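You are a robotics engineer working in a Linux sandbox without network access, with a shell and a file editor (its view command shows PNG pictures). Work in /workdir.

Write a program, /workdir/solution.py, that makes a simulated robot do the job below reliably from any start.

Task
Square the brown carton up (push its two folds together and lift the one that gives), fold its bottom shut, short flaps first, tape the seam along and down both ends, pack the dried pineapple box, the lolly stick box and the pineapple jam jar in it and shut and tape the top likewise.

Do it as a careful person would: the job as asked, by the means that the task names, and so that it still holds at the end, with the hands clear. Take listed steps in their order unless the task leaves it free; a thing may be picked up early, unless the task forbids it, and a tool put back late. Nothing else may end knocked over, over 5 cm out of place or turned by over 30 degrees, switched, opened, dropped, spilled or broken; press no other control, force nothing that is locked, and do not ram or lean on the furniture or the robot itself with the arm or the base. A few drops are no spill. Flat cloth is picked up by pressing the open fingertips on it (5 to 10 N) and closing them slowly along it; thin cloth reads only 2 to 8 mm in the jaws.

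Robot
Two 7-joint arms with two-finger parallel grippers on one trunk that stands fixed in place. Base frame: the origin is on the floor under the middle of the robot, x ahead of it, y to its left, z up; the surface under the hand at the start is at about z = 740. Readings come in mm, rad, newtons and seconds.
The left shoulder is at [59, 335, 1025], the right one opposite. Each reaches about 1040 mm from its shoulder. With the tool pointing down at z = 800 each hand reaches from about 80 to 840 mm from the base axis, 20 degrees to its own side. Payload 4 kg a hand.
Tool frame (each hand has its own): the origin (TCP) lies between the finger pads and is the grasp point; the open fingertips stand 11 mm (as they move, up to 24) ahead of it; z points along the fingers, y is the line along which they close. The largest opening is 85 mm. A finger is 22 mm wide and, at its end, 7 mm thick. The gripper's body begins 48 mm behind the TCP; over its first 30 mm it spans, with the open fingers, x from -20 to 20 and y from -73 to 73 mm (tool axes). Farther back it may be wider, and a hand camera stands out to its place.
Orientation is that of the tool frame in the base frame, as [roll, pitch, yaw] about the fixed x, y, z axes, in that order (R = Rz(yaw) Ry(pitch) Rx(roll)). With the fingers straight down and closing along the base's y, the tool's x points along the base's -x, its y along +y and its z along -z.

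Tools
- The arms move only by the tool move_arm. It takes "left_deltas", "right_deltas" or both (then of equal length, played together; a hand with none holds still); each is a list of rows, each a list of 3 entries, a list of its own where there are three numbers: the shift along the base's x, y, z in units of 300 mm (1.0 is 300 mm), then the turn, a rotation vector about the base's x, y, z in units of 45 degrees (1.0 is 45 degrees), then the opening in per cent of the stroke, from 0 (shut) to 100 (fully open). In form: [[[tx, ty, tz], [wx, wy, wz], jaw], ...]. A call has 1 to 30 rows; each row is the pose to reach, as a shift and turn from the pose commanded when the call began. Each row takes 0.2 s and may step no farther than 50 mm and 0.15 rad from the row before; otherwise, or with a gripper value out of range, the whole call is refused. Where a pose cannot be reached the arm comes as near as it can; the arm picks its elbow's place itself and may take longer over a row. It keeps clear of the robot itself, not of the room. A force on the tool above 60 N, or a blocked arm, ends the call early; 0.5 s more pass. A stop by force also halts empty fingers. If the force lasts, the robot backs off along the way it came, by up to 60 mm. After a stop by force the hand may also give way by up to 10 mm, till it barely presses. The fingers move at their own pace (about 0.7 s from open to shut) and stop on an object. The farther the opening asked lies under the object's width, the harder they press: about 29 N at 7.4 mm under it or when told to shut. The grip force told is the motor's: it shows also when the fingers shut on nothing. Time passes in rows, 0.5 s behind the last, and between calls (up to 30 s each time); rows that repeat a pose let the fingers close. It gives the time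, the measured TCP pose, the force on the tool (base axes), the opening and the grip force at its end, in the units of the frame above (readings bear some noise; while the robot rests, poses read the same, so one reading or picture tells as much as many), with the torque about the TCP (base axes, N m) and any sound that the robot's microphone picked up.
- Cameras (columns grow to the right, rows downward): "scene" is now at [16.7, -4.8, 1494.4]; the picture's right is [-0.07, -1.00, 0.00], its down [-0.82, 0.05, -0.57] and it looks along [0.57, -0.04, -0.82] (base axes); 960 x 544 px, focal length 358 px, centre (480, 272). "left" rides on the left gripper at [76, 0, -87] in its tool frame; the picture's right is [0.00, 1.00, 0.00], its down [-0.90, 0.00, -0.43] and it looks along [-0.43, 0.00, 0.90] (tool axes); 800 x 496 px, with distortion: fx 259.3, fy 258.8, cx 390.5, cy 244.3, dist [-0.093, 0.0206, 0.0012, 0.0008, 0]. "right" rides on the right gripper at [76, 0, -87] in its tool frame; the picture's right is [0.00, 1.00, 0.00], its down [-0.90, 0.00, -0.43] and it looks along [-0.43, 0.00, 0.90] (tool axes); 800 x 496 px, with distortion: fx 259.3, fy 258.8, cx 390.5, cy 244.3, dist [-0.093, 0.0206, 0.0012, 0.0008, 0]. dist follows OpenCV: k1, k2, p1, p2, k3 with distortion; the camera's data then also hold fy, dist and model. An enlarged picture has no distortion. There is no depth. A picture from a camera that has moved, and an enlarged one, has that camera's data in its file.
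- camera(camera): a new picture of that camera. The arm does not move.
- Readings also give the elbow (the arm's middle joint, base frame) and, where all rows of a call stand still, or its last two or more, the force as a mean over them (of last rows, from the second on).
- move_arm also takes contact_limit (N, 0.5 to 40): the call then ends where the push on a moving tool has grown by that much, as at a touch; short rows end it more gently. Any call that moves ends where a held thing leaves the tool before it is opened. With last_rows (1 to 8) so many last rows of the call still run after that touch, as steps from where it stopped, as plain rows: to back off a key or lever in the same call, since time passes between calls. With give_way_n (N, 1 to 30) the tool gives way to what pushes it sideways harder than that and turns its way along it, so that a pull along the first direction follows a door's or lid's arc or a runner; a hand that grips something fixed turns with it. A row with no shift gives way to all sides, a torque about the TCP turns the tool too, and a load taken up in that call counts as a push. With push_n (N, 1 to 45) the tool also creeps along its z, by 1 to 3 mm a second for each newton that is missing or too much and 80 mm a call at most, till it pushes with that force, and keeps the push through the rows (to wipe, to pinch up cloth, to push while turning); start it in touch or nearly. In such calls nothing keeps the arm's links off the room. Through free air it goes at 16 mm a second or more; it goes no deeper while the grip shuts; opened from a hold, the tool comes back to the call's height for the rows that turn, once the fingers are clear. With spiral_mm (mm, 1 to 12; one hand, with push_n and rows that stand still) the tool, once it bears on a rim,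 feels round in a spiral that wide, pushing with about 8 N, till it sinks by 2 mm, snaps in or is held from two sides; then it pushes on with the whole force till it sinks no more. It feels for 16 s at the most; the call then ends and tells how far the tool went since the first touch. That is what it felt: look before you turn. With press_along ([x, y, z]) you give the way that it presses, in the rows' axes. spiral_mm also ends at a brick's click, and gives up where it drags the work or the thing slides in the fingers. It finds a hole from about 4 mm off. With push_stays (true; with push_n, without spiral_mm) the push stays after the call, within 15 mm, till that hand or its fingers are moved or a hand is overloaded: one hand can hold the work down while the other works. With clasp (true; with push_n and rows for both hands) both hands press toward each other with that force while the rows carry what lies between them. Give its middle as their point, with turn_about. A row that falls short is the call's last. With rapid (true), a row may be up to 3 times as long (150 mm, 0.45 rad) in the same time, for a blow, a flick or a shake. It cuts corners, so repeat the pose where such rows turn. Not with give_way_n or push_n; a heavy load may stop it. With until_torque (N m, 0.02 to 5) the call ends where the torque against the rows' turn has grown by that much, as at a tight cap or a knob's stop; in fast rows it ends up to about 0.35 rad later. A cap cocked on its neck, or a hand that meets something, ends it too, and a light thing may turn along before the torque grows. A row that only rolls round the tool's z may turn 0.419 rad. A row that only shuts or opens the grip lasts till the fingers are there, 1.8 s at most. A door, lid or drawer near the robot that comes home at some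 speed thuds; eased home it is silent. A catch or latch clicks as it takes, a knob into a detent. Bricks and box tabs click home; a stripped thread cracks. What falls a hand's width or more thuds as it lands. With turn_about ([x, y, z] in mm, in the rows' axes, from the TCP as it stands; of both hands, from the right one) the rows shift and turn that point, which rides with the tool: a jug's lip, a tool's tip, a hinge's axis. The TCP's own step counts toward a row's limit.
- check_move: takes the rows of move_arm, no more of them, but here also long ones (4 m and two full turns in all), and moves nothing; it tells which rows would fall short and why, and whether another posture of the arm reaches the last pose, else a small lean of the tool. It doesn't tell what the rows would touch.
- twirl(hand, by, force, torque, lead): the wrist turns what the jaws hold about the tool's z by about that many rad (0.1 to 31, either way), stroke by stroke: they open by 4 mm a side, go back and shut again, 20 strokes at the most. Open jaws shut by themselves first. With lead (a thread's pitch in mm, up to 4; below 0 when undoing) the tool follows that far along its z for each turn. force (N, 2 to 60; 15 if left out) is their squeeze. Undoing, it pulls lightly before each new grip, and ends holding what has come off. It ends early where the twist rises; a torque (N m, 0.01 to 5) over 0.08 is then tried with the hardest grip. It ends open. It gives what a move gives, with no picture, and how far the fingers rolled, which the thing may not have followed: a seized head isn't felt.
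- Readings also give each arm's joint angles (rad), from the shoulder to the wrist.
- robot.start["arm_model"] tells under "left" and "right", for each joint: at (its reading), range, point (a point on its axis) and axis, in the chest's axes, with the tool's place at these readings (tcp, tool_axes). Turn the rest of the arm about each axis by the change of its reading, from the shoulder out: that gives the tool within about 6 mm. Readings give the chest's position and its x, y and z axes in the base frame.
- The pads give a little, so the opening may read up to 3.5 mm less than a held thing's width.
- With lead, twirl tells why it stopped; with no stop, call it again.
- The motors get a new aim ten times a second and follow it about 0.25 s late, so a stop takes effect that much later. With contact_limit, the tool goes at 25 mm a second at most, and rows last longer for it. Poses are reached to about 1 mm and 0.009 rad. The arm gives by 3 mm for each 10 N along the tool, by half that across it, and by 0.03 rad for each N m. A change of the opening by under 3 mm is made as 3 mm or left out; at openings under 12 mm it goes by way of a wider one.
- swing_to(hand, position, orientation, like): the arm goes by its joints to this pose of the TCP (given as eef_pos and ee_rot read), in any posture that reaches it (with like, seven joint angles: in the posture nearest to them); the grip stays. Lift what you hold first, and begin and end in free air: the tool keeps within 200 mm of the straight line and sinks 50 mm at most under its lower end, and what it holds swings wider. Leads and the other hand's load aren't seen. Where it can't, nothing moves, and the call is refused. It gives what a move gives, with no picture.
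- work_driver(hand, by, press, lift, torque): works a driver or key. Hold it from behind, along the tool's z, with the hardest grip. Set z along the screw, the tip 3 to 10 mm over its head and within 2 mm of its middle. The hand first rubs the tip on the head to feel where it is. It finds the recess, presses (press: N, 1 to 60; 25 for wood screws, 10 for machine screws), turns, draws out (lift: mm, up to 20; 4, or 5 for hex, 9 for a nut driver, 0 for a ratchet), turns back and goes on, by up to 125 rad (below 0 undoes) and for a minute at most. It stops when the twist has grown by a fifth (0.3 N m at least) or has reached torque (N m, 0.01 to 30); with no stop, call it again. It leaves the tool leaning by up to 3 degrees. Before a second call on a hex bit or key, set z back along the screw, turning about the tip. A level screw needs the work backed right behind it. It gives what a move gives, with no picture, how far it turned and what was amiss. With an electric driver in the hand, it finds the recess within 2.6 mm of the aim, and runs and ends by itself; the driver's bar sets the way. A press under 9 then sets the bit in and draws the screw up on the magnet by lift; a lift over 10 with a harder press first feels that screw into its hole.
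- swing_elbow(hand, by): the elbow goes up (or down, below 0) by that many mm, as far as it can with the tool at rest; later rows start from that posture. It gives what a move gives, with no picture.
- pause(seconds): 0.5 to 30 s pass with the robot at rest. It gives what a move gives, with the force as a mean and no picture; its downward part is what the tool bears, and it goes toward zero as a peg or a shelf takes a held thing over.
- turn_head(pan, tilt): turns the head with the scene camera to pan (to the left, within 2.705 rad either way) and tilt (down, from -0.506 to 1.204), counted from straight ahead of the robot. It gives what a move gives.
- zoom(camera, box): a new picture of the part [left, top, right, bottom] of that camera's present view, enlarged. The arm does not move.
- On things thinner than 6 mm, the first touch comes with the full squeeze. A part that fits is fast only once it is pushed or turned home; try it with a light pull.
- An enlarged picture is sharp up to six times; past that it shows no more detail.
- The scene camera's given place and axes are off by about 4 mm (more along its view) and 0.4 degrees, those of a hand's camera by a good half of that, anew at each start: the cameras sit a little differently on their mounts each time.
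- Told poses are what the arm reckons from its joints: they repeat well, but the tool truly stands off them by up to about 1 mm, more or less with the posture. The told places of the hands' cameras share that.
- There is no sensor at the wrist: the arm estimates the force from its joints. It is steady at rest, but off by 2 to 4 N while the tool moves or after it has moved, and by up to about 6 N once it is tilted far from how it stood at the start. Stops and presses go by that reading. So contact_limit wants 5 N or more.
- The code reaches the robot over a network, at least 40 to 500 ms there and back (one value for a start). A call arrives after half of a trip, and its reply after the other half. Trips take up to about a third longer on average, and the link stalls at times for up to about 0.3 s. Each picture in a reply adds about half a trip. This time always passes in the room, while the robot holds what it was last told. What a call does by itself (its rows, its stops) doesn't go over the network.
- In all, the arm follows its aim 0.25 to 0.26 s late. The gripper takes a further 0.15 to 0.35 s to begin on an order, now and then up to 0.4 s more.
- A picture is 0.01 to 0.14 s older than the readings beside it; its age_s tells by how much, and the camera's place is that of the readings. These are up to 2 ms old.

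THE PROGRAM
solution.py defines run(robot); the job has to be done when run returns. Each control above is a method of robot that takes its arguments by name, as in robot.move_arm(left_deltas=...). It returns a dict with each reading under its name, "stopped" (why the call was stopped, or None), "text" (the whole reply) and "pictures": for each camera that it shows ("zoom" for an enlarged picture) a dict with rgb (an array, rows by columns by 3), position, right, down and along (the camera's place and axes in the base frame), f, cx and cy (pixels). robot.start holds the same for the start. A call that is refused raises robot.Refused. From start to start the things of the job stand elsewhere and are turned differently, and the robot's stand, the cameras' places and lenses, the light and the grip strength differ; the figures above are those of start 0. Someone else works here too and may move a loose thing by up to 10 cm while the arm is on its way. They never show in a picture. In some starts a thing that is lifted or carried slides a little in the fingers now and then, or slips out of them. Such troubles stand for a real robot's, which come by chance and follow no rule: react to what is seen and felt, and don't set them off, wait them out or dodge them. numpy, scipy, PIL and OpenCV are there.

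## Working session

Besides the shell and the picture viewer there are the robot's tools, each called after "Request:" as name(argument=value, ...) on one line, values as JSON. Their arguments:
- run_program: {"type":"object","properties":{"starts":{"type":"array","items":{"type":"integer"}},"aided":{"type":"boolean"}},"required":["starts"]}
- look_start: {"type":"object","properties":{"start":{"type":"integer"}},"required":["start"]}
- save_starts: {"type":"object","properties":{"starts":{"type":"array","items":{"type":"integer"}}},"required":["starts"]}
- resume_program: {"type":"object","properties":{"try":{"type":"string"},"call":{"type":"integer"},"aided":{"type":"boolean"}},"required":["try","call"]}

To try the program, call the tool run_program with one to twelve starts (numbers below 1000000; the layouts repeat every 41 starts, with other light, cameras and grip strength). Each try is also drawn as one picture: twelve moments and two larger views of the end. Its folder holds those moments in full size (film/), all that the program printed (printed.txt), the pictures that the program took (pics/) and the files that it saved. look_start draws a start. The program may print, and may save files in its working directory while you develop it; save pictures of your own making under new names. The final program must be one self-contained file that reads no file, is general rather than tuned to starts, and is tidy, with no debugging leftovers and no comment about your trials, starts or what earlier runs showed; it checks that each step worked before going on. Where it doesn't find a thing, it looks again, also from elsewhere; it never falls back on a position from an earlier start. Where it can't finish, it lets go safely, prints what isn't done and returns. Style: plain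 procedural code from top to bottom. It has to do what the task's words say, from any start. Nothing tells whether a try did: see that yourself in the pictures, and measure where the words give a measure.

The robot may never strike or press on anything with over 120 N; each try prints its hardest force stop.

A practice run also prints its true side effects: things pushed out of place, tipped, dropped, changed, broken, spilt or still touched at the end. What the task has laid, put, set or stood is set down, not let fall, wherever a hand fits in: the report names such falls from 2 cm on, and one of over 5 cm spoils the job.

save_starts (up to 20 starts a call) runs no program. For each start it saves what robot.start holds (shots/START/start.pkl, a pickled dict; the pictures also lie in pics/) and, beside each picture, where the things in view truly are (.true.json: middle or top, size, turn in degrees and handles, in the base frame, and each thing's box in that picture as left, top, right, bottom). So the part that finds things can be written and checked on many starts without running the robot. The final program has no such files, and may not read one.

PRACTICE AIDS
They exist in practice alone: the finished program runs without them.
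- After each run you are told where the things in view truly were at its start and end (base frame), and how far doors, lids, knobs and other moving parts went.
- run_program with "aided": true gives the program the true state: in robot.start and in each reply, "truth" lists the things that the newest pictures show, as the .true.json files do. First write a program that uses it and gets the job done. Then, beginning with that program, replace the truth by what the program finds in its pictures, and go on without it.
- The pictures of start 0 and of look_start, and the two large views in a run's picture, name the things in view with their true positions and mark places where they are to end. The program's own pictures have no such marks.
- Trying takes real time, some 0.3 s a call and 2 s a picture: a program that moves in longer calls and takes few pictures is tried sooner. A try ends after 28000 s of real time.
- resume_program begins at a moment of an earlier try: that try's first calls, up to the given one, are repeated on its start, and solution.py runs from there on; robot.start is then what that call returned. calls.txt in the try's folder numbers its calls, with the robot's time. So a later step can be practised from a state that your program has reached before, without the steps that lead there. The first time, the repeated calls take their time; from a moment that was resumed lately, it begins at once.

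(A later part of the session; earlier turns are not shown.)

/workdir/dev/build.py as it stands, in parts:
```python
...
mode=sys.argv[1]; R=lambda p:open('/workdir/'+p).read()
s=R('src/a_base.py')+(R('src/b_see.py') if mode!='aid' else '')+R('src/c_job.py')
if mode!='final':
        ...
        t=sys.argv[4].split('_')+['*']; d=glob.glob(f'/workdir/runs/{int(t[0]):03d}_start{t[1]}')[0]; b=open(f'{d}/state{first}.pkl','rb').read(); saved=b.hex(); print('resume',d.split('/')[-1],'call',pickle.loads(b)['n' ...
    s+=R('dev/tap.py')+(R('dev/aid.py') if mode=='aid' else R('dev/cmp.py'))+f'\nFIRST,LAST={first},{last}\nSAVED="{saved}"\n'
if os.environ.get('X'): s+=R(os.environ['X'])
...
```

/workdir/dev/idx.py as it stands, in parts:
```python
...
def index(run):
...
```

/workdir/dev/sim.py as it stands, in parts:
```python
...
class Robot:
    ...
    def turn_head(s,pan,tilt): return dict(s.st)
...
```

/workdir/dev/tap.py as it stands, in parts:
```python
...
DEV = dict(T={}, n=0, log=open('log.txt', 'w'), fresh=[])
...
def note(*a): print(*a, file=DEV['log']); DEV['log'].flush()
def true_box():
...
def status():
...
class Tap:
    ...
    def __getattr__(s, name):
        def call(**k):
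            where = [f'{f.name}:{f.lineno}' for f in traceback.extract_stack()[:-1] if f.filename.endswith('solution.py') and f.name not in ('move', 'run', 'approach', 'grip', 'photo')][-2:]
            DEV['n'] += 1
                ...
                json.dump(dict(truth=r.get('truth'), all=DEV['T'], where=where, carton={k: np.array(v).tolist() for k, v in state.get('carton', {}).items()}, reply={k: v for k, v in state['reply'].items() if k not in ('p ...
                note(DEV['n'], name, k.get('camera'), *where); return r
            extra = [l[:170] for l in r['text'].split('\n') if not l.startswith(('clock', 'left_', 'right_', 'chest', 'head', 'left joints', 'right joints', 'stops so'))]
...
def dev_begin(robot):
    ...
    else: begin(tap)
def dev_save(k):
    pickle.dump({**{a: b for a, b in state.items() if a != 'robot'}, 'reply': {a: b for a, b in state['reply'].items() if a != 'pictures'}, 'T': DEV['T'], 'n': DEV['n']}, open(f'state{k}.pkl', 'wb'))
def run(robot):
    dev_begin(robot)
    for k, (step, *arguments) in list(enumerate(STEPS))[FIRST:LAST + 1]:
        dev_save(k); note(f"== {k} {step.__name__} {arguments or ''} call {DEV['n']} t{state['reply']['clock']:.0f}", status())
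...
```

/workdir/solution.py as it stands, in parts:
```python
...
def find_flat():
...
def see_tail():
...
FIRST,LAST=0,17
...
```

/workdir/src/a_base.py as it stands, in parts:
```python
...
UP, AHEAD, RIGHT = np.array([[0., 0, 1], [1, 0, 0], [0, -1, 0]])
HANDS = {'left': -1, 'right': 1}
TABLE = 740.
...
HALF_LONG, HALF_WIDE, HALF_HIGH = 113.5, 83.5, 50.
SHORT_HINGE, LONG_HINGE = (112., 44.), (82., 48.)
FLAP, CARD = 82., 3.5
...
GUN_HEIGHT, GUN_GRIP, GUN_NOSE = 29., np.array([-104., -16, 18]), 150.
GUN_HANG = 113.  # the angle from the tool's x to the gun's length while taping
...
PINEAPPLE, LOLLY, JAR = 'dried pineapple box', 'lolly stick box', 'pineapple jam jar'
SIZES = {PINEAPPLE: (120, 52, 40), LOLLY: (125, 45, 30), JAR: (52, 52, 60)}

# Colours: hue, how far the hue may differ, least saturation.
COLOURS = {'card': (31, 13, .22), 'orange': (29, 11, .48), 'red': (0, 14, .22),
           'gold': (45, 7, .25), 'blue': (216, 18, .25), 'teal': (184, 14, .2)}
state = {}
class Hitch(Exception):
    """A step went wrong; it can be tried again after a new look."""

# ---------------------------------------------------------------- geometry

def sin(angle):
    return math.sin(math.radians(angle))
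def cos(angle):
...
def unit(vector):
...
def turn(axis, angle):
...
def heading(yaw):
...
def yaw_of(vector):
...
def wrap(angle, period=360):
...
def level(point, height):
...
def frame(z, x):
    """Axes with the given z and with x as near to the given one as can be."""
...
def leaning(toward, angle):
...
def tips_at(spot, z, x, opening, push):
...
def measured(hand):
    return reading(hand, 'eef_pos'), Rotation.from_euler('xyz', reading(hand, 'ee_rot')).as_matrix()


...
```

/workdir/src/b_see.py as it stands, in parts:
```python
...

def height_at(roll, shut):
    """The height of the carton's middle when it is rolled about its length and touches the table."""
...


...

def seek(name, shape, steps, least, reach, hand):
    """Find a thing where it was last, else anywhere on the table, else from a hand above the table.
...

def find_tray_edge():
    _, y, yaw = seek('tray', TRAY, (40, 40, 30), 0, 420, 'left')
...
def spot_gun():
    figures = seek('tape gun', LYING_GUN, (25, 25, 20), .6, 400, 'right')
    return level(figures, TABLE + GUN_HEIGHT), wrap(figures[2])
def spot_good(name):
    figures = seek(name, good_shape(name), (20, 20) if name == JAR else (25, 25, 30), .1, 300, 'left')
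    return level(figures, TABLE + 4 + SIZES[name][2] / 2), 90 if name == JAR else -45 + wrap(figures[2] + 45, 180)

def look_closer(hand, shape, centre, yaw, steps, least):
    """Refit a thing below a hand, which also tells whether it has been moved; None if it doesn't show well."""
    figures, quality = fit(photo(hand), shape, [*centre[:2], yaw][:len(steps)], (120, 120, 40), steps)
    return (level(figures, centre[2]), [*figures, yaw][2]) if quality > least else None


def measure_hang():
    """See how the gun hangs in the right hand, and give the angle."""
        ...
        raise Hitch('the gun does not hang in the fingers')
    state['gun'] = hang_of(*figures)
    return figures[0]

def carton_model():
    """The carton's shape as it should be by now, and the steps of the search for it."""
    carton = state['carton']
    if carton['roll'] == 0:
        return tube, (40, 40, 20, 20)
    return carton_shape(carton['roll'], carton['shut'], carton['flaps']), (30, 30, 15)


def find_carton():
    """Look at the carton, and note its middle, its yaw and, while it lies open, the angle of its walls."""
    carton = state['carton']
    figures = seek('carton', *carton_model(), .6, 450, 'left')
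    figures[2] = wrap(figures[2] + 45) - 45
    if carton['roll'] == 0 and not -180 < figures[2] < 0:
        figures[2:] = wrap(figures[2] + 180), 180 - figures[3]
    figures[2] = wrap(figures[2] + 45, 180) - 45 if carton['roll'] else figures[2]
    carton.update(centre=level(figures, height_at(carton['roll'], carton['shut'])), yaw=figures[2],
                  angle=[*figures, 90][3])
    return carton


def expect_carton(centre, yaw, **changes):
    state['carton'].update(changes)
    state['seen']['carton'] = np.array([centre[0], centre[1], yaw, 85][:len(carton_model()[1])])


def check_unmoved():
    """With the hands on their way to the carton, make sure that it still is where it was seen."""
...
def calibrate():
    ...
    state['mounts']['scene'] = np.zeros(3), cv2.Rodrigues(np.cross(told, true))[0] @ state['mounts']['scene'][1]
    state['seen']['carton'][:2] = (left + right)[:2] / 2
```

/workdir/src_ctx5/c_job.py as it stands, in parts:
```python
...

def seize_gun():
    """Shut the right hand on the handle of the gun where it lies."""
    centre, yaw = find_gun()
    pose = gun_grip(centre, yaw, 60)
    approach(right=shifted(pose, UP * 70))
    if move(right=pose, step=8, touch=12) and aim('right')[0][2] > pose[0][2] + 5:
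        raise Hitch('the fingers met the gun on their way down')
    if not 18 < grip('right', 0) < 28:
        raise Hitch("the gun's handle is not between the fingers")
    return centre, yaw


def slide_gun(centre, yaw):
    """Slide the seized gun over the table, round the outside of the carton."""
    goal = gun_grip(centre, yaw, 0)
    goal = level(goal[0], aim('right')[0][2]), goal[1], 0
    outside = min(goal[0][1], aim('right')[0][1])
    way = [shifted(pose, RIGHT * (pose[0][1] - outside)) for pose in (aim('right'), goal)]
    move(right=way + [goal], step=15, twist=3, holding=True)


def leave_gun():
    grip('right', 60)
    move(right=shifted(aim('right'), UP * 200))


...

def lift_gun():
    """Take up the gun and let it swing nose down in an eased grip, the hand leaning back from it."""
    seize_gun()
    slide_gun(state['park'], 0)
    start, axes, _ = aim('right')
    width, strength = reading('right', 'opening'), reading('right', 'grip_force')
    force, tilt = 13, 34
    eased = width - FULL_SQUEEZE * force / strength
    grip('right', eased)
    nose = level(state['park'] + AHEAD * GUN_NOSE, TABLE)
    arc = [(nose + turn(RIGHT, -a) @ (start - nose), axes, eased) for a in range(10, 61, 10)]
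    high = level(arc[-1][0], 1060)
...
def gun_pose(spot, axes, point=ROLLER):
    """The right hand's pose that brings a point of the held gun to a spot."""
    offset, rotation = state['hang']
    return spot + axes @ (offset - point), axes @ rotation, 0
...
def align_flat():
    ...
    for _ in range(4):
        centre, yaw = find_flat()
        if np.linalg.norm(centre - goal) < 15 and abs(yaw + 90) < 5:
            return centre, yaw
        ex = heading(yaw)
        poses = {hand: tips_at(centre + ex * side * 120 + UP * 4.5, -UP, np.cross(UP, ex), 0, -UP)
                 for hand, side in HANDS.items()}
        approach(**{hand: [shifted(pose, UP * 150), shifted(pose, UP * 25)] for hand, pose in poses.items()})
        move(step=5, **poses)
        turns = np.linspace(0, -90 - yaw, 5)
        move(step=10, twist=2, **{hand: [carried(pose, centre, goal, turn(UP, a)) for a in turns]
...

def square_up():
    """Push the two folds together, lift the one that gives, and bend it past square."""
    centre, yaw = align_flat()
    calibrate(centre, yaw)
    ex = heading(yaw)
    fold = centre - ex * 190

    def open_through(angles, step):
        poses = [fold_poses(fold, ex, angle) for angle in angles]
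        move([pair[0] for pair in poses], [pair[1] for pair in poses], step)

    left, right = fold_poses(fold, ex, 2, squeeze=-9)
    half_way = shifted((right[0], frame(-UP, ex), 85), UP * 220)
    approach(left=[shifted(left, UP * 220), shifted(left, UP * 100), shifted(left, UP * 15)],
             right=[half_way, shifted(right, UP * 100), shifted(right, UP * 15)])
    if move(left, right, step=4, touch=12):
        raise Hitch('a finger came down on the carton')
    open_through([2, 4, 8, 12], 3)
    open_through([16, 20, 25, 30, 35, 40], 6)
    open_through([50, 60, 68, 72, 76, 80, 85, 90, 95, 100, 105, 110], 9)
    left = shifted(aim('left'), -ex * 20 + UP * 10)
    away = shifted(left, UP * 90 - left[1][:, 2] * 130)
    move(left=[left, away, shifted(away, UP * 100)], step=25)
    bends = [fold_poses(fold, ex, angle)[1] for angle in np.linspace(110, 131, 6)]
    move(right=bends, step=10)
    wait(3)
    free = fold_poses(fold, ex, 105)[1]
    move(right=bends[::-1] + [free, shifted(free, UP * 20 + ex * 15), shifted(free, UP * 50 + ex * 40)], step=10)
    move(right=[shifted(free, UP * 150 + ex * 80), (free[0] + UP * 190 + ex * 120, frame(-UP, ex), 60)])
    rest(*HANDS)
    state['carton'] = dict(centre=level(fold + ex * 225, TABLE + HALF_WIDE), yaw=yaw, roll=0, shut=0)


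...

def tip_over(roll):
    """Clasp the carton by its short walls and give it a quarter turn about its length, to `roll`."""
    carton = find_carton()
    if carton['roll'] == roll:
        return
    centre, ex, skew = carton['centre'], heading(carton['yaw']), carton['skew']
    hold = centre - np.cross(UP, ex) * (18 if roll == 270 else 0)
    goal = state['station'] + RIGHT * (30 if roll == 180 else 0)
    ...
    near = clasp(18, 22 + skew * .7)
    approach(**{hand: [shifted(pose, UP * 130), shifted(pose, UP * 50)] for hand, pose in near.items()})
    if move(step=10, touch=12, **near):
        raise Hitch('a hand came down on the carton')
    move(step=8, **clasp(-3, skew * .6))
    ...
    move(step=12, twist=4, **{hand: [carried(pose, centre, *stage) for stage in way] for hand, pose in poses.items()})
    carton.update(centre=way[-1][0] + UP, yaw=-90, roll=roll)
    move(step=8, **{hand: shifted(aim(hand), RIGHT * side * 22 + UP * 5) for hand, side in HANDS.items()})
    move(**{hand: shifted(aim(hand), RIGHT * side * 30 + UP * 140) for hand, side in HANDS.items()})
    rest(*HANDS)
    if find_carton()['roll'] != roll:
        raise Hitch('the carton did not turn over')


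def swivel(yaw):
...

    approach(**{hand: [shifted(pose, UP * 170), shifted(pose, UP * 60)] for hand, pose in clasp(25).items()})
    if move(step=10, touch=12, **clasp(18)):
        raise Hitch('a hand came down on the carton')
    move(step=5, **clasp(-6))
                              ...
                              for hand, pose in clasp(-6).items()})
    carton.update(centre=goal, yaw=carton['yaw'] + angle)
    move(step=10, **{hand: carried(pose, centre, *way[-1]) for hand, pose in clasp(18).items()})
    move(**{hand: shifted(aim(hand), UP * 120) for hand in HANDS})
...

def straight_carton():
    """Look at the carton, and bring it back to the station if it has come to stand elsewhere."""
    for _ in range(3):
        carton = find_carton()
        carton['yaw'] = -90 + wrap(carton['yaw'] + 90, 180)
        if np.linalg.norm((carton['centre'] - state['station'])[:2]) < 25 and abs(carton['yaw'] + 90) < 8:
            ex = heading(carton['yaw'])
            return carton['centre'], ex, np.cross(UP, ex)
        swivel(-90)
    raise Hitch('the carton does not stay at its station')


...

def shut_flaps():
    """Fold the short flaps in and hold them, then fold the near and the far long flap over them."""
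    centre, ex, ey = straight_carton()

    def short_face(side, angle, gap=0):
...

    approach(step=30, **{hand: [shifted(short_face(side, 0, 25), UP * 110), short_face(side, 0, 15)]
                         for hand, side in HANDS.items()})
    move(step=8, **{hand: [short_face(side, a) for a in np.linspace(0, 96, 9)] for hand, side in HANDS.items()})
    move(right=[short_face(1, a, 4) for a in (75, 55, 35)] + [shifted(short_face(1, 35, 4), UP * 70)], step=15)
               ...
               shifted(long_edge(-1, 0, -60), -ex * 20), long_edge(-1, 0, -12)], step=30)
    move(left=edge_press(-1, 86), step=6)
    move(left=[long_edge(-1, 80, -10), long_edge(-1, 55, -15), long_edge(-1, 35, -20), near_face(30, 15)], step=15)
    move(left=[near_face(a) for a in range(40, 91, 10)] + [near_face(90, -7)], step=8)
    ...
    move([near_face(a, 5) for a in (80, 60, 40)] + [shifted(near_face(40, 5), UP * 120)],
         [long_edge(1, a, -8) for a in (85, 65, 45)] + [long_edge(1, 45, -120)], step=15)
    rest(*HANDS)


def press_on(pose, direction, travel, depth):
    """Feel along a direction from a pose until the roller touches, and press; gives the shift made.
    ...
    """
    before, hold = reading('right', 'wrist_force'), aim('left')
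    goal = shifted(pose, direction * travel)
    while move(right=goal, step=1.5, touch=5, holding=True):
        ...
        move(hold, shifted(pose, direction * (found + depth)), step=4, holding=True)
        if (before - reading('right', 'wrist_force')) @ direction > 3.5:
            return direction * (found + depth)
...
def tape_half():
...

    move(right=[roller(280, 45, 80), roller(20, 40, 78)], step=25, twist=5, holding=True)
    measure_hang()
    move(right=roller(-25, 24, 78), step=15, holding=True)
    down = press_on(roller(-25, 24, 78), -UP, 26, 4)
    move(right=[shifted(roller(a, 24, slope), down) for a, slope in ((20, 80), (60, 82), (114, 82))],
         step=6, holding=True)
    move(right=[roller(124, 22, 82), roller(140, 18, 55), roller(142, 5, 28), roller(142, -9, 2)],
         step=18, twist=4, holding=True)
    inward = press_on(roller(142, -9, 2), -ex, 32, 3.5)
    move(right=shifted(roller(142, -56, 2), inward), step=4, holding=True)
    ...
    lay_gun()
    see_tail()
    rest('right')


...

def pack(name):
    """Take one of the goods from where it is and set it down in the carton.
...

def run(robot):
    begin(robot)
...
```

```bash
cd /workdir && python3 - <<'EOF'
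def sub(s,a,b,new):
    i=s.index(a); j=s.index(b,i); return s[:i]+new+s[j:]
def rep(s,a,b):
    assert s.count(a)==1,(a,s.count(a)); return s.replace(a,b)
s=open('src/b_see.py').read()
s=sub(s,"def seek(","def find_tray_edge",'''def seek(name, shape, steps, least, reach, hand, yaw_span=90):
    """Find a thing where it was last, else anywhere on the table, else from a free hand above the table.

    Gives its figures: x, y and, with more steps, its yaw and opening angle. `least` is the likeness it needs.
    """
    count, last = len(steps), state['seen'].get(name)

    def anywhere(picture):
        return fit(picture, shape, [480, -150, -90, 45][:count], (240, 640, yaw_span, 45), steps)

    for view in ['last'] * (last is not None) + ['head'] + [hand] * (hand not in state['held']):
        if view == hand:
            spot = (480, -300 * HANDS[hand]) if last is None else np.clip(last[:2], (350, -700), (600, 400))
            picture = photo_from_above(hand, level(spot, 0), 1190)
            figures, quality = anywhere(picture)
            rest(hand)
        else:
            guess = last[:count] if view == 'last' else anywhere(photo('scene'))[0]
            picture = zoom_on(level(guess, TABLE + 60), reach)
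            figures, quality = fit(picture, shape, guess, np.multiply(steps, (2, 2, 1, 1)[:count]), steps)
        if quality > least:
            state['seen'][name], state['picture'] = figures, picture
            return figures
    raise Hitch(f'the {name} is not to be found')


''')
s=rep(s,"(25, 25, 20), .6, 400, 'right')","(25, 25, 20), .6, 400, 'right', 180)")
s=rep(s,"state['gun'] = hang_of(*figures)","state['held']['right'] = hang_of(*figures)")
s=sub(s,"def carton_model","def check_unmoved",'''def carton_model():
    """The carton's shape as it should be by now, and the steps of the search for it."""
    carton = state['carton']
    if carton['roll'] == 0:
        return tube, (40, 40, 20, 20) if carton['angle'] > 10 else (40, 40, 15)
    return carton_shape(carton['roll'], carton['shut'], carton['flaps']), (30, 30, 15)


def find_carton():
    """Look at the carton, and note its middle, its yaw and, while it is being squared, the angle of its walls."""
    carton = state['carton']
    figures = seek('carton', *carton_model(), .65, 450, 'left')
    middle = -45 if carton['roll'] in (90, 270) else -90
    figures[2] = middle + wrap(figures[2] - middle, 180)
    carton.update(centre=level(figures, height_at(carton['roll'], carton['shut'])), yaw=figures[2],
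                  angle=[*figures, carton['angle']][3])
    return carton


def expect_carton(centre, yaw, **changes):
    state['carton'].update(changes)
    state['seen']['carton'] = np.array([centre[0], centre[1], yaw, state['carton']['angle']])


''')
s=rep(s,"    state['seen']['carton'][:2] = (left + right)[:2] / 2\n","    return (left + right) / 2\n")
open('src/b_see.py','w').write(s)

s=open('src_ctx5/c_job.py').read()
s=sub(s,"def seize_gun","def slide_gun",'''def seize_gun():
    """Shut the right hand on the handle of the gun where it lies."""
    centre, yaw = spot_gun()
    for _ in range(3):
        approach(right=shifted(gun_grip(centre, yaw, 60), heading(yaw) * 45 + UP * 150))
        before, (centre, yaw) = centre, look_closer('right', LYING_GUN, centre, yaw, (20, 20, 13), .6)
        if np.linalg.norm(centre - before) < 20:
            break
    pose = gun_grip(centre, yaw, 60)
    move(right=shifted(pose, UP * 55), step=25)
    if move(right=pose, step=8, touch=12) and aim('right')[0][2] > pose[0][2] + 5:
        raise Hitch('the fingers met the gun on their way down')
    if not 18 < grip('right', 0) < 28:
        raise Hitch("the gun's handle is not between the fingers")
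    if not state['gun taken']:
        state.update({'gun home': (centre, yaw), 'gun taken': True})


''')
s=rep(s,"""    move(right=way + [goal], step=15, twist=3, holding=True)
""","""    move(right=way + [goal], step=15, twist=3, holding=True)
    state['seen']['tape gun'] = np.array([centre[0], centre[1], yaw])
""")
s=rep(s,"""    grip('right', 60)
    move(right=shifted(aim('right'), UP * 200))""","""    grip('right', 60)
    state['held'].pop('right', None)
    move(right=shifted(aim('right'), UP * 200))""")
s=rep(s,"""    grip('right', eased)
    nose =""","""    grip('right', eased)
    state['held']['right'] = hang_of(GUN_HANG, -125, -8)
    nose =""")
s=rep(s,"offset, rotation = state['hang']","offset, rotation = state['held']['right']")
s=rep(s,"""        centre, yaw = find_flat()
        if np.linalg.norm(centre - goal) < 15 and abs(yaw + 90) < 5:
            return centre, yaw
""","""        carton = find_carton()
        centre, yaw = level(carton['centre'], TABLE), carton['yaw']
        if np.linalg.norm(centre - goal) < 15 and abs(yaw + 90) < 5:
            return
""")
s=rep(s,"""                                  for hand, pose in poses.items()})
        move(step=25,""","""                                  for hand, pose in poses.items()})
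        expect_carton(goal, -90)
        move(step=25,""")
s=sub(s,"def square_up","    left = shifted(aim('left'), -ex * 20",'''def square_up():
    """Push the two folds together, lift the one that gives, and bend it past square."""
    carton = find_carton()
    if carton['angle'] > 65:
        return
    if carton['angle'] <= 10:
        align_flat()
        carton.update(centre=calibrate(), angle=2)
        state['seen']['carton'][:2] = carton['centre'][:2]
    start, ex = carton['angle'], heading(carton['yaw'])
    fold = level(carton['centre'], TABLE) - ex * (225 - 35 * cos(start))

    def open_through(angles, step):
        poses = [fold_poses(fold, ex, max(angle, start)) for angle in angles]
        move([pair[0] for pair in poses], [pair[1] for pair in poses], step)

    left, right = fold_poses(fold, ex, start, squeeze=-9)
    half_way = shifted((right[0], frame(-UP, ex), 85), UP * 220)
    approach(left=[shifted(left, UP * 220), shifted(left, UP * 100), shifted(left, UP * 15)],
             right=[half_way, shifted(right, UP * 100), shifted(right, UP * 15)])
    check_unmoved()
    if move(left, right, step=4, touch=12):
        raise Hitch('a finger came down on the carton')
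    expect_carton(fold + ex * 220, carton['yaw'], angle=80)
    open_through([2, 4, 8, 12], 3)
    open_through([16, 20, 25, 30, 35, 40], 6)
    open_through([50, 60, 68, 72, 76, 80, 85, 90, 95, 100, 105, 110], 9)
''')
s=rep(s,"""    state['carton'] = dict(centre=level(fold + ex * 225, TABLE + HALF_WIDE), yaw=yaw, roll=0, shut=0)
""","""    if find_carton()['angle'] < 65:
        raise Hitch('the carton has not stayed square')
""")
s=sub(s,"def height_at","def tip_over","")
s=rep(s,"""    if carton['roll'] == roll:
        return
    centre, ex, skew = carton['centre'], heading(carton['yaw']), carton['skew']
""","""    if carton['roll'] == roll:
        return
    centre, ex, skew = carton['centre'], heading(carton['yaw']), 160 * cos(carton['angle'])
""")
s=rep(s,"""in near.items()})
    if move(""","""in near.items()})
    check_unmoved()
    if move(""")
s=rep(s,"""    carton.update(centre=way[-1][0] + UP, yaw=-90, roll=roll)
""","""    angle = carton['angle']
    expect_carton(goal, -90, roll=roll, angle=90)
""")
s=rep(s,"""    if find_carton()['roll'] != roll:
        raise Hitch('the carton did not turn over')
""","""    find_carton()
    if seam_taped([state['picture']], (-55, 55), HALF_WIDE) if roll == 180 else lit(35, LONG_HINGE[1] + FLAP):
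        expect_carton(goal, -90, roll=roll - 90, angle=angle)
        raise Hitch('the carton did not turn over')
""")
s=rep(s,"""in clasp(25).items()})
""","""in clasp(25).items()})
    check_unmoved()
""")
s=rep(s,"    carton.update(centre=goal, yaw=carton['yaw'] + angle)\n","    expect_carton(goal, carton['yaw'] + angle)\n")
s=rep(s,"""        carton['yaw'] = -90 + wrap(carton['yaw'] + 90, 180)
""","")
s=rep(s,"""            return carton['centre'], ex, np.cross(UP, ex)
""","""            return carton['centre'], ex, np.cross(UP, ex)
        if state['held']:
            break
""")
s=rep(s,"""def shut_flaps():
    \"\"\"Fold the short flaps in and hold them, then fold the near and the far long flap over them.\"\"\"
    centre, ex, ey = straight_carton()
""","""def shut_flaps(end):
    \"\"\"Fold the short flaps in and hold them, then fold the near and the far long flap over them.\"\"\"
    carton = state['carton']
    centre, ex, ey = straight_carton()
""")
s=rep(s,"""    approach(step=30, **{hand: [shifted(short_face(side, 0, 25), UP * 110), short_face(side, 0, 15)]
                         for hand, side in HANDS.items()})
""","""    approach(**{hand: shifted(short_face(side, 0, 25), UP * 90) for hand, side in HANDS.items()})
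    check_unmoved()
    move(step=20, **{hand: short_face(side, 0, 15) for hand, side in HANDS.items()})
""")
s=rep(s,"""    move(left=edge_press(-1, 86), step=6)
""","""    carton.update(shut=end, flaps=52)
    move(left=edge_press(-1, 86), step=6)
""")
s=rep(s,"""[long_edge(1, 45, -120)], step=15)
    rest(*HANDS)
""","""[long_edge(1, 45, -120)], step=15)
    rest(*HANDS)
    find_carton()
    verify(lit(-46, 76) and lit(46, 76), 'the long flaps are not folded in')
""")
s=rep(s,"""    before, hold = reading('right', 'wrist_force'), aim('left')
""","""    before, hold, rips = reading('right', 'wrist_force'), aim('left'), state['rips']
""")
s=rep(s,"@ direction > 3.5:","@ direction > (3.5 if state['rips'] > rips else 9):")
s=rep(s,"""    lift_gun()
    centre, ex, ey = straight_carton()
    top = centre + UP * HALF_HIGH
    hold = tips_at(top - ex * 85, leaning(-ex, 60), -ex, 85, -UP)
    approach(left=[shifted(hold, UP * 150), shifted(hold, UP * 70)])
""","""    straight_carton()
    lift_gun()
    centre, ex, _ = straight_carton()
    top = centre + UP * HALF_HIGH
    hold = tips_at(top - ex * 85, leaning(-ex, 60), -ex, 85, -UP)
    approach(left=[shifted(hold, UP * 150), shifted(hold, UP * 70)])
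    check_unmoved()
""")
s=rep(s,"""    move(right=[roller(280, 45, 80), roller(20, 40, 78)], step=25, twist=5, holding=True)
    measure_hang()
    move(right=roller(-25, 24, 78), step=15, holding=True)
""","""    move(right=roller(280, 45, 80), step=25, twist=5, holding=True)
    if not -10 < measure_hang() - GUN_HANG < 15:
        raise Hitch('the gun has turned in the fingers')
    move(right=[roller(20, 40, 78), roller(-25, 24, 78)], step=25, holding=True)
""")
s=rep(s,"roller(142, -9, 2), -ex, 32, 3.5)","roller(142, -9, 2), -ex, 32, 4)")
s=rep(s,"""         step=6, holding=True)
    move(right=[roller(124""","""         step=6, holding=True)
    state['carton']['flaps'] = 90
    move(right=[roller(124""")
s=rep(s,"""    see_tail()
    rest('right')
""","""    side = photo_from_above('right', centre + ex * 245, top[2] + 200)
    rest('right')
    find_carton()
    verify(seam_taped([side, state['picture']], (-18, 18, 55, 90)), 'the seam is not taped')
    verify(all(taped(side, [HALF_LONG], height + np.arange(-4, 5, 2)) for height in (36, 20, 2)),
           'the tape does not run down the end')


def spin():
    \"\"\"Turn the carton end for end; the last time, it also makes way for the gun's own place.\"\"\"
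    swivel(0)
    if state['carton']['shut'] == 2:
        state['station'][1] = max(state['station'][1], state['gun home'][0][1] + 235)
    swivel(90)
    find_carton()
    if not seam_taped([state['picture']], [-70]) and seam_taped([state['picture']], [70]):
        raise Hitch('the carton has not turned round')
""")
s=s[:s.index("def pack(name)")]+'''def good_grip(name, centre, yaw):
    """The pose in which the left hand takes one of the goods, leaning so that it fits into the carton later."""
    _, width, height = SIZES[name]
    lean, offset, depth = (20, 0, 34) if name == JAR else (-10, 35, 22)
    camera = heading(yaw)
    pose = tips_at(centre + camera * offset + UP * (height / 2 - depth), leaning(camera, lean), camera, width, UP * 0)
    return opened(pose, width + 16)


def pack(name):
    """Take one of the goods from where it is and set it down in the carton.

    The boxes go lengthwise in the left end, one on the other, and the jar in the right end.
    """
    _, width, height = SIZES[name]
    along, floor = {PINEAPPLE: (-38, 0), LOLLY: (-37, SIZES[PINEAPPLE][2]), JAR: (61, 0)}[name]
    straight_carton()
    centre, yaw = spot_good(name)
    for _ in range(3):
        pose = good_grip(name, centre, yaw)
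        approach(left=[shifted(pose, UP * 200), shifted(pose, UP * 130)])
        before, (centre, yaw) = centre, look_closer('left', good_shape(name), centre, yaw, *SEARCH[name])
        if np.linalg.norm(centre - before) < 15:
            break
    pose = good_grip(name, centre, yaw)
    move(left=shifted(pose, UP * 55), step=25)
    if move(left=pose, step=8, touch=10) and aim('left')[0][2] > pose[0][2] + 6:
        raise Hitch(f'the fingers met the {name} on their way down')
    if abs(grip('left', width - 4) - width) > 4 or reading('left', 'grip_force') < 4:
        raise Hitch(f'the {name} is not between the fingers')
    pose = state['held']['left'] = aim('left')
    clear = TABLE + 2 * HALF_HIGH + FLAP + 22 + height / 2
    move(left=carried(pose, centre, level(centre, clear), np.eye(3)), step=20, holding=True)
    middle, ex, _ = straight_carton()
    rotation = turn(UP, wrap(yaw_of(-ex if name == JAR else ex) - yaw))
    spot = level(middle + ex * along, TABLE + 2 * CARD + 1 + floor + height / 2)
    approach(left=carried(pose, centre, level(spot, clear), rotation), step=25, holding=True)
    check_unmoved()
    if move(left=carried(pose, centre, spot + UP * 20, rotation), step=5, touch=8, holding=True):
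        raise Hitch(f'the {name} does not go in')
    move(left=carried(pose, centre, spot - UP * 8, rotation), step=1.5, touch=6, holding=True)
    grip('left', width + 10)
    del state['held']['left']
    move(left=shifted(aim('left'), UP * 190), step=20)
    photo('left')
    rest('left')


# ---------------------------------------------------------------- the job

def survey():
    """Clear the view, and choose the places for the carton and the gun from where the tray is."""
    rest(*HANDS)
    state['reply'] = state['robot'].turn_head(pan=-.2, tilt=1.)
    state['view'] = photo('scene')
    side = np.clip(find_tray_edge() - 188, -256, -200)
    state['station'] = np.array([430, side, TABLE])
    state['gun home'] = spot_gun()
    state['park'] = np.array([450, min(side - 400, state['gun home'][0][1]), TABLE + GUN_HEIGHT])


def let_go():
    """After a hitch, put back what is held, and take the hands up and aside."""
    for hand in HANDS:
        take_stock(hand)
    held = state['held']
    if 'left' in held:
        if reading('left', 'grip_force') > 4:
            above = shifted(held['left'], UP * 220)
            move(left=[(level(aim('left')[0], above[0][2]),) + aim('left')[1:], above,
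                       shifted(held['left'], UP * 20)], step=20)
            move(left=shifted(held['left'], -UP * 5), step=1.5, touch=6)
        grip('left', held.pop('left')[2] + 16)
    move(left=(level(aim('left')[0], max(aim('left')[0][2], 1060)),) + aim('left')[1:], step=20)
    rest('left')
    if 'right' in held and grip('right', 0) > 15:
        move(right=shifted(aim('right'), UP * 50 + RIGHT * 40), step=15, holding=True)
        move(right=roller_at(level(state['park'], 1000) + AHEAD * 20, RIGHT, 80), step=25, twist=5, holding=True)
        measure_hang()
        lay_gun()
    held.pop('right', None)
    if reading('right', 'opening') > 15:
        grip('right', max(aim('right')[2], 60))
    move(right=(level(aim('right')[0], max(aim('right')[0][2], 1060)),) + aim('right')[1:], step=20)
    rest('right')


def carry_out(task, step, *arguments):
    """Do a step, anew after a hitch, and tell whether it got done."""
    for state['attempt'] in range(5):
        try:
            step(*arguments)
            return True
        except (Hitch, state['robot'].Refused) as hitch:
            print(f'While trying to {task}: {hitch}')
        for _ in range(3):
            try:
                let_go()
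                break
            except (Hitch, state['robot'].Refused) as hitch:
                print(f'While letting go: {hitch}')
    return False


def seal(end, name):
    return [(f'fold the {name} shut', shut_flaps, end), (f'tape the {name} to one end', tape_half),
            ('turn the carton end for end', spin), (f'tape the {name} to the other end', tape_half)]


STEPS = ([('look over the table', survey), ('slide the gun aside', clear_gun_away),
          ('square the carton up', square_up), ('stand it bottom up', tip_over, 90)] + seal(1, 'bottom')
         + [('lay it on its side', tip_over, 180), ('stand it upright', tip_over, 270)]
         + [(f'pack the {name}', pack, name) for name in (PINEAPPLE, LOLLY, JAR)] + seal(2, 'top')
         + [('put the gun back', put_gun_back)])


def begin(robot):
    state.update({'robot': robot, 'reply': robot.start, 'arm_model': robot.start['arm_model'], 'rips': 0,
                  'mounts': {camera: (np.zeros(3), np.eye(3)) for camera in ('scene', 'left', 'right')},
                  'seen': {}, 'held': {}, 'gun taken': False, 'carton': dict(angle=2, roll=0, shut=0, flaps=0)})
    state['aim'] = {hand: measured(hand) + (min(85., float(reading(hand, 'opening'))),) for hand in HANDS}


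def run(robot):
    begin(robot)
    for k, step in enumerate(STEPS):
        if not carry_out(*step):
            print('Not done:', '; '.join(task for task, *_ in STEPS[k:]))
            return
    print('The carton is packed and taped.')
'''
open('src/c_job.py','w').write(s)

s=open('src/b_see.py').read()
s=sub(s,"def look_closer","def measure_hang",'''def look_closer(hand, shape, centre, yaw, steps, least):
    """The middle and yaw of a thing below a hand, moved or not; the given ones where glare hides its colour."""
    figures, quality = fit(photo(hand), shape, [*centre[:2], yaw][:len(steps)], (120, 120, 40), steps)
    return (level(figures, centre[2]), [*figures, yaw][2]) if quality > least else (centre, yaw)


''')
s=rep(s,"(20, 20) if name == JAR else (25, 25, 30), .1, 300, 'left')","SEARCH[name][0], .15, 300, 'left')")
open('src/b_see.py','w').write(s)
s=open('src/a_base.py').read()
s=rep(s,"\n# Colours:","# The steps of the search for each in x, y and yaw, and the likeness it has from close by.\nSEARCH = {PINEAPPLE: ((25, 25, 20), .15), LOLLY: ((25, 25, 20), .15), JAR: ((15, 15), .75)}\n\n# Colours:")
s=rep(s,'''

# ---------------------------------------------------------------- geometry''','''

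def verify(done, doubt):
    """Have a step done again while it doesn't look done, twice at most; after that, go on and say so."""
    if not done and state['attempt'] < 2:
        raise Hitch(doubt)
    if not done:
        print(f'Going on, though it looks as if {doubt}')


# ---------------------------------------------------------------- geometry''')
open('src/a_base.py','w').write(s)

s=open('dev/tap.py').read()
s=sub(s,"def dev_save","zzz" if 0 else "def run(robot)",'''def dev_save(k):
    d={a: b for a, b in state.items() if a not in ('robot', 'picture')}
    if 'view' in d: d['view']={**d['view'], 'pixels': np.zeros(d['view']['pixels'].shape[:2] + (0,))}
    pickle.dump({**d, 'reply': {a: b for a, b in state['reply'].items() if a != 'pictures'}, 'T': DEV['T'], 'n': DEV['n']}, open(f'state{k}.pkl', 'wb'))
''')
s=s[:s.index("def run(robot)")]+'''_print = print
def print(*a, **k):
    _print(*a, **k)
    if not k: note('!!', DEV['n'], *a)
def say(*a): print(*a)
def run(robot):
    dev_begin(robot)
    for k, step in list(enumerate(STEPS))[FIRST:LAST + 1]:
        dev_save(k); note(f"== {k} {step[0]} call {DEV['n']} t{state['reply']['clock']:.0f}", status())
        if not carry_out(*step): say('GAVE UP', k, DEV['n'], status()); state['robot'].camera(camera='scene'); return
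    dev_save(k + 1); say('== end', DEV['n'], state['reply']['clock'], status())
'''
s=s.replace("('move', 'run', 'approach', 'grip', 'photo')","('move', 'run', 'approach', 'grip', 'photo', 'zoom_on', 'carry_out', 'photo_from_above', 'logged')")
s=s.replace("note(DEV['n'], name, k.get('camera'), *where); return r","return r")
open('dev/tap.py','w').write(s)
open('dev/cmp.py','w').write('''

# ================= logging of what vision finds (development only)
def truth_of(who, f):
    T = DEV['T']
    try:
        if 'hang' in who:
            g = T['red tape gun']; p, R = measured('right'); c = np.array(g['centre']); d = unit(c - np.array(g['handles'][0])); w = unit(np.cross(d, -R[:, 1])); u = turn(w, -10.) @ d
            return np.array([math.degrees(math.atan2(u @ R[:, 2], u @ R[:, 0])), u @ (p - c), w @ (p - c)])
        if 'gun' in who: g = T['red tape gun']; t = [*g['centre'][:2], g['yaw']]
        elif 'tray' in who: g = T['teal goods tray']; t = [*g['centre'][:2], g['yaw']]
        elif 'good' in who or 'pack' in who and 'carton' not in who and 'unmoved' not in who: g = min((T[n] for n in SIZES), key=lambda g: np.linalg.norm(g['centre'][:2] - f[:2])); t = [*g['centre'][:2], g['yaw']]
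        else: c, y, a, _ = true_box(); t = [*c[:2], y, a]
        t = np.array(t[:len(f)], float); t[2:3] = f[2:3] + wrap(t[2:3] - f[2:3], 180); return t
    except KeyError: return None
def _fit(*a, _f=fit):
    f, q = _f(*a); who = ' '.join([x.name for x in traceback.extract_stack()[:-1] if x.filename.endswith('solution.py') and x.name not in ('run', 'carry_out', 'seek', '<genexpr>', 'straight_carton', 'logged')][-2:]); t = truth_of(who, f)
    note(DEV['n'], 'FIT', who, f, f'q{q:.2f}', '' if t is None else f'err{f - t}'); return f, q
fit = _fit
def watch(f):
    def logged(*a):
        r = f(*a); note(DEV['n'], 'SEE', f.__name__, r); return r
    return logged
def lit(across, height, _f=lit):
    along = range(-80, 81, 5); w = tint(state['picture'], along, [-HALF_WIDE], np.arange(755, 825, 5) - state['carton']['centre'][2])
    note(DEV['n'], 'SEE lit', across, height, round(float(tint(state['picture'], along, [across], [height])[2] / w[2]), 2)); return _f(across, height)
def taped(picture, along, heights, _f=taped):
    card = tint(picture, along, (-52, -46, -40, 40, 46, 52), heights)[1]
    note(DEV['n'], 'SEE taped', int(np.mean(along)), int(np.mean(heights)), [round(float(tint(picture, along, s * np.arange(6, 18, 3), heights)[1] - card), 2) for s in (-1, 1)]); return _f(picture, along, heights)
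''')
EOF
python3 dev/build.py see 0 17 && python3 -m pyflakes solution.py 2>&1 | head; wc -l solution.py
```

```text
python3.13: No module named pyflakes
1242 solution.py
```

```bash
cd /workdir && cat src/a_base.py
```

```text
"""Square up a flat carton, tape its bottom, pack three goods in it and tape its top.

Lengths are in mm and angles in degrees, in the base frame. A pose is a tuple
(position, axes, opening). The carton's own axes are ex (along its length, to the
robot's right) and ey (across it, away from the robot).
"""
import itertools
import math
import re

import cv2
import numpy as np
from scipy.optimize import minimize
from scipy.spatial.transform import Rotation

UP, AHEAD, RIGHT = np.array([[0., 0, 1], [1, 0, 0], [0, -1, 0]])
HANDS = {'left': -1, 'right': 1}
TABLE = 740.
FULL_SQUEEZE = 7.4  # so far under a thing's width the fingers press with all their force
REST_JOINTS = np.array([-.3, .2, 0, 1.45, 0, 1.49, 0])

# The carton: outer half sizes, the flaps' hinges from the middle of the walls, its card.
HALF_LONG, HALF_WIDE, HALF_HIGH = 113.5, 83.5, 50.
SHORT_HINGE, LONG_HINGE = (112., 44.), (82., 48.)
FLAP, CARD = 82., 3.5

# The tape gun, along its length (u), to its left (v) and up (w) as it lies on the table.
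GUN_HEIGHT, GUN_GRIP, GUN_NOSE = 29., np.array([-104., -16, 18]), 150.
GUN_HANG = 113.  # the angle from the tool's x to the gun's length while taping
ROLLER, ROLLER_RADIUS = np.array([142., -50, 0]), 12.

PINEAPPLE, LOLLY, JAR = 'dried pineapple box', 'lolly stick box', 'pineapple jam jar'
SIZES = {PINEAPPLE: (120, 52, 40), LOLLY: (125, 45, 30), JAR: (52, 52, 60)}
# The steps of the search for each in x, y and yaw, and the likeness it has from close by.
SEARCH = {PINEAPPLE: ((25, 25, 20), .15), LOLLY: ((25, 25, 20), .15), JAR: ((15, 15), .75)}

# Colours: hue, how far the hue may differ, least saturation.
COLOURS = {'card': (31, 13, .22), 'orange': (29, 11, .48), 'red': (0, 14, .22),
           'gold': (45, 7, .25), 'blue': (216, 18, .25), 'teal': (184, 14, .2)}

state = {}


class Hitch(Exception):
    """A step went wrong; it can be tried again after a new look."""


def verify(done, doubt):
    """Have a step done again while it doesn't look done, twice at most; after that, go on and say so."""
    if not done and state['attempt'] < 2:
        raise Hitch(doubt)
    if not done:
        print(f'Going on, though it looks as if {doubt}')


# ---------------------------------------------------------------- geometry

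def sin(angle):
    return math.sin(math.radians(angle))


def cos(angle):
    return math.cos(math.radians(angle))


def unit(vector):
    return np.asarray(vector, float) / np.linalg.norm(vector)


def turn(axis, angle):
    return cv2.Rodrigues(unit(axis) * math.radians(angle))[0]


def heading(yaw):
    return np.array([cos(yaw), sin(yaw), 0])


def yaw_of(vector):
    return math.degrees(math.atan2(vector[1], vector[0]))


def wrap(angle, period=360):
    return (angle + period / 2) % period - period / 2


def level(point, height):
    return np.array([point[0], point[1], height], float)


def frame(z, x):
    """Axes with the given z and with x as near to the given one as can be."""
    z = unit(z)
    x = unit(x - z * (x @ z))
    return np.column_stack([x, np.cross(z, x), z])


def leaning(toward, angle):
    """The direction of the fingers of a hand that leans over toward a side."""
    return -toward * sin(angle) - UP * cos(angle)


def lead(opening):
    """How far the fingertips stand ahead of the TCP."""
    return math.sqrt(57 ** 2 - (opening / 2 - 5.8) ** 2) - 32.7


def tips_at(spot, z, x, opening, push):
    """The pose in which the fingertips, pushing along `push`, touch a spot."""
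    axes = frame(z, x)
    side = np.clip(4 * push @ axes, -1, 1)
    corner = [11 * side[0], 0 if opening else 6.5 * side[1], lead(opening)]
    return spot - axes @ corner, axes, opening


def shifted(pose, shift):
    return (pose[0] + shift,) + tuple(pose[1:])


def opened(pose, opening):
    return pose[0], pose[1], opening


def carried(pose, old, new, rotation):
    """A pose that rides with a thing which turns about `old` and goes to `new`."""
    return new + rotation @ (pose[0] - old), rotation @ pose[1], pose[2]


# ---------------------------------------------------------------- motion

def reading(hand, name):
    return np.array(state['reply'][f'{hand}_{name}'], float)


def measured(hand):
    return reading(hand, 'eef_pos'), Rotation.from_euler('xyz', reading(hand, 'ee_rot')).as_matrix()


def aim(hand):
    return state['aim'][hand]


def take_stock(hand):
    """Make the hand's measured pose its aim, as the robot does after a stop."""
    state['aim'][hand] = measured(hand) + (aim(hand)[2],)


def spread(ways, step, twist):
    """Cut the hands' ways into equally many rows of limited length and turn."""
    rows = {hand: [aim(hand)] for hand in ways}
    for k in range(max(map(len, ways.values()))):
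        legs, count = {}, 1
        for hand, way in ways.items():
            start, end = rows[hand][-1], way[min(k, len(way) - 1)]
            shift, vector = end[0] - start[0], Rotation.from_matrix(end[1] @ start[1].T).as_rotvec()
            legs[hand] = start, shift, vector, end[2]
            count = max(count, math.ceil(np.linalg.norm(shift) / step),
                        math.ceil(math.degrees(np.linalg.norm(vector)) / twist))
        for hand, (start, shift, vector, opening) in legs.items():
            rows[hand] += [(start[0] + shift * t, Rotation.from_rotvec(vector * t).as_matrix() @ start[1], opening)
                           for t in np.arange(1, count + 1) / count]
    return {hand: rows[hand][1:] for hand in ways}


def move(left=None, right=None, step=40, twist=7.5, touch=None, holding=False):
    """Lead the hands through a pose or a list of poses each.

    With `touch` (N) the move ends at a contact, and True is returned. With `holding`,
    the loss of the held thing is a hitch.
    """
    ways = {hand: way if isinstance(way, list) else [way]
            for hand, way in (('left', left), ('right', right)) if way is not None}
    rows = spread(ways, step, twist)
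    while all(rows.values()):
        order = {'contact_limit': touch} if touch else {}
        for hand in rows:
            position, axes, _ = aim(hand)
            order[hand + '_deltas'] = [
                [((p - position) / 300).tolist(),
                 (Rotation.from_matrix(a @ axes.T).as_rotvec() * 4 / math.pi).tolist(), opening / .85]
                for p, a, opening in rows[hand][:30]]
        reply = state['reply'] = state['robot'].move_arm(**order)
        state['rips'] += len(re.findall(r'\brip\b', reply['text']))
        trouble = reply['stopped'] or ('out of reach' if 'out of reach' in reply['text'] else '')
        row = re.search(r'row (\d+)', reply['stopped'] or reply['text']) if trouble else None
        done = int(row.group(1)) if row else 30
        for hand in rows:
            state['aim'][hand] = rows[hand][:done][-1]
            rows[hand] = rows[hand][done:] or ([aim(hand)] if trouble else [])
        if not trouble:
            continue
        for hand in HANDS:
            take_stock(hand)
        if 'as much as was asked' in trouble:
            return True
        if 'held thing' not in trouble or holding:
            raise Hitch(trouble.split(';')[0])
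        rows = spread(rows, 45, 8)
    return False


def grip(hand, opening):
    """Set the fingers with the arm at rest, and tell how wide they end."""
    move(**{hand: opened(aim(hand), opening)})
    return float(reading(hand, 'opening'))


def wait(seconds):
    state['reply'] = state['robot'].pause(seconds=seconds)


def approach(step=40, holding=False, **poses):
    """Move through free air, and take out what offset earlier stops have left."""
    move(step=step, holding=holding, **poses)
    for hand in poses:
        goal = aim(hand)
        if np.linalg.norm(measured(hand)[0] - goal[0]) > 3.5:
            take_stock(hand)
            move(holding=holding, **{hand: goal})


def tool_pose(hand, joints):
    """Where the tool is at these joint angles, by the arm's model."""
    model = state['arm_model'][hand]
    position, axes = np.array(model['tcp'], float), np.array(model['tool_axes'], float).T
    for k in reversed(range(7)):
        rotation = turn(model['axis'][k], math.degrees(joints[k] - model['at'][k]))
        position, axes = model['point'][k] + rotation @ (position - model['point'][k]), rotation @ axes
    chest = np.array(state['reply']['chest axes']).T
    return state['reply']['chest position'] + chest @ position, chest @ axes


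def take_posture(hand, joints):
    """Bring the arm to a posture by its joints, in stages that keep the tool's way short."""
    start = reading(hand, 'joint angles')
    count = math.ceil(np.abs(joints - start).max() / .9)
    for t in np.arange(1, count + 1) / count:
        stage = start + (joints - start) * t
        position, axes = tool_pose(hand, stage)
        try:
            state['reply'] = state['robot'].swing_to(
                hand=hand, position=position.tolist(), like=stage.tolist(),
                orientation=Rotation.from_matrix(axes).as_euler('xyz').tolist())
        except state['robot'].Refused:
            continue
        take_stock(hand)
    if np.abs(joints - reading(hand, 'joint angles')).max() > 1:
        raise Hitch(f'the {hand} arm did not come to its posture')


def rest(*hands):
    """Take raised hands aside, out of the head's view of the table, fingers down."""
    plain = {hand: tool_pose(hand, REST_JOINTS) + (aim(hand)[2],) for hand in hands
             if np.abs(reading(hand, 'joint angles') - REST_JOINTS)[4:].max() < 2}
    if plain:
        move(**plain)
    for hand in hands:
        if np.abs(reading(hand, 'joint angles') - REST_JOINTS).max() > .35:
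            take_posture(hand, REST_JOINTS)
        take_stock(hand)
```

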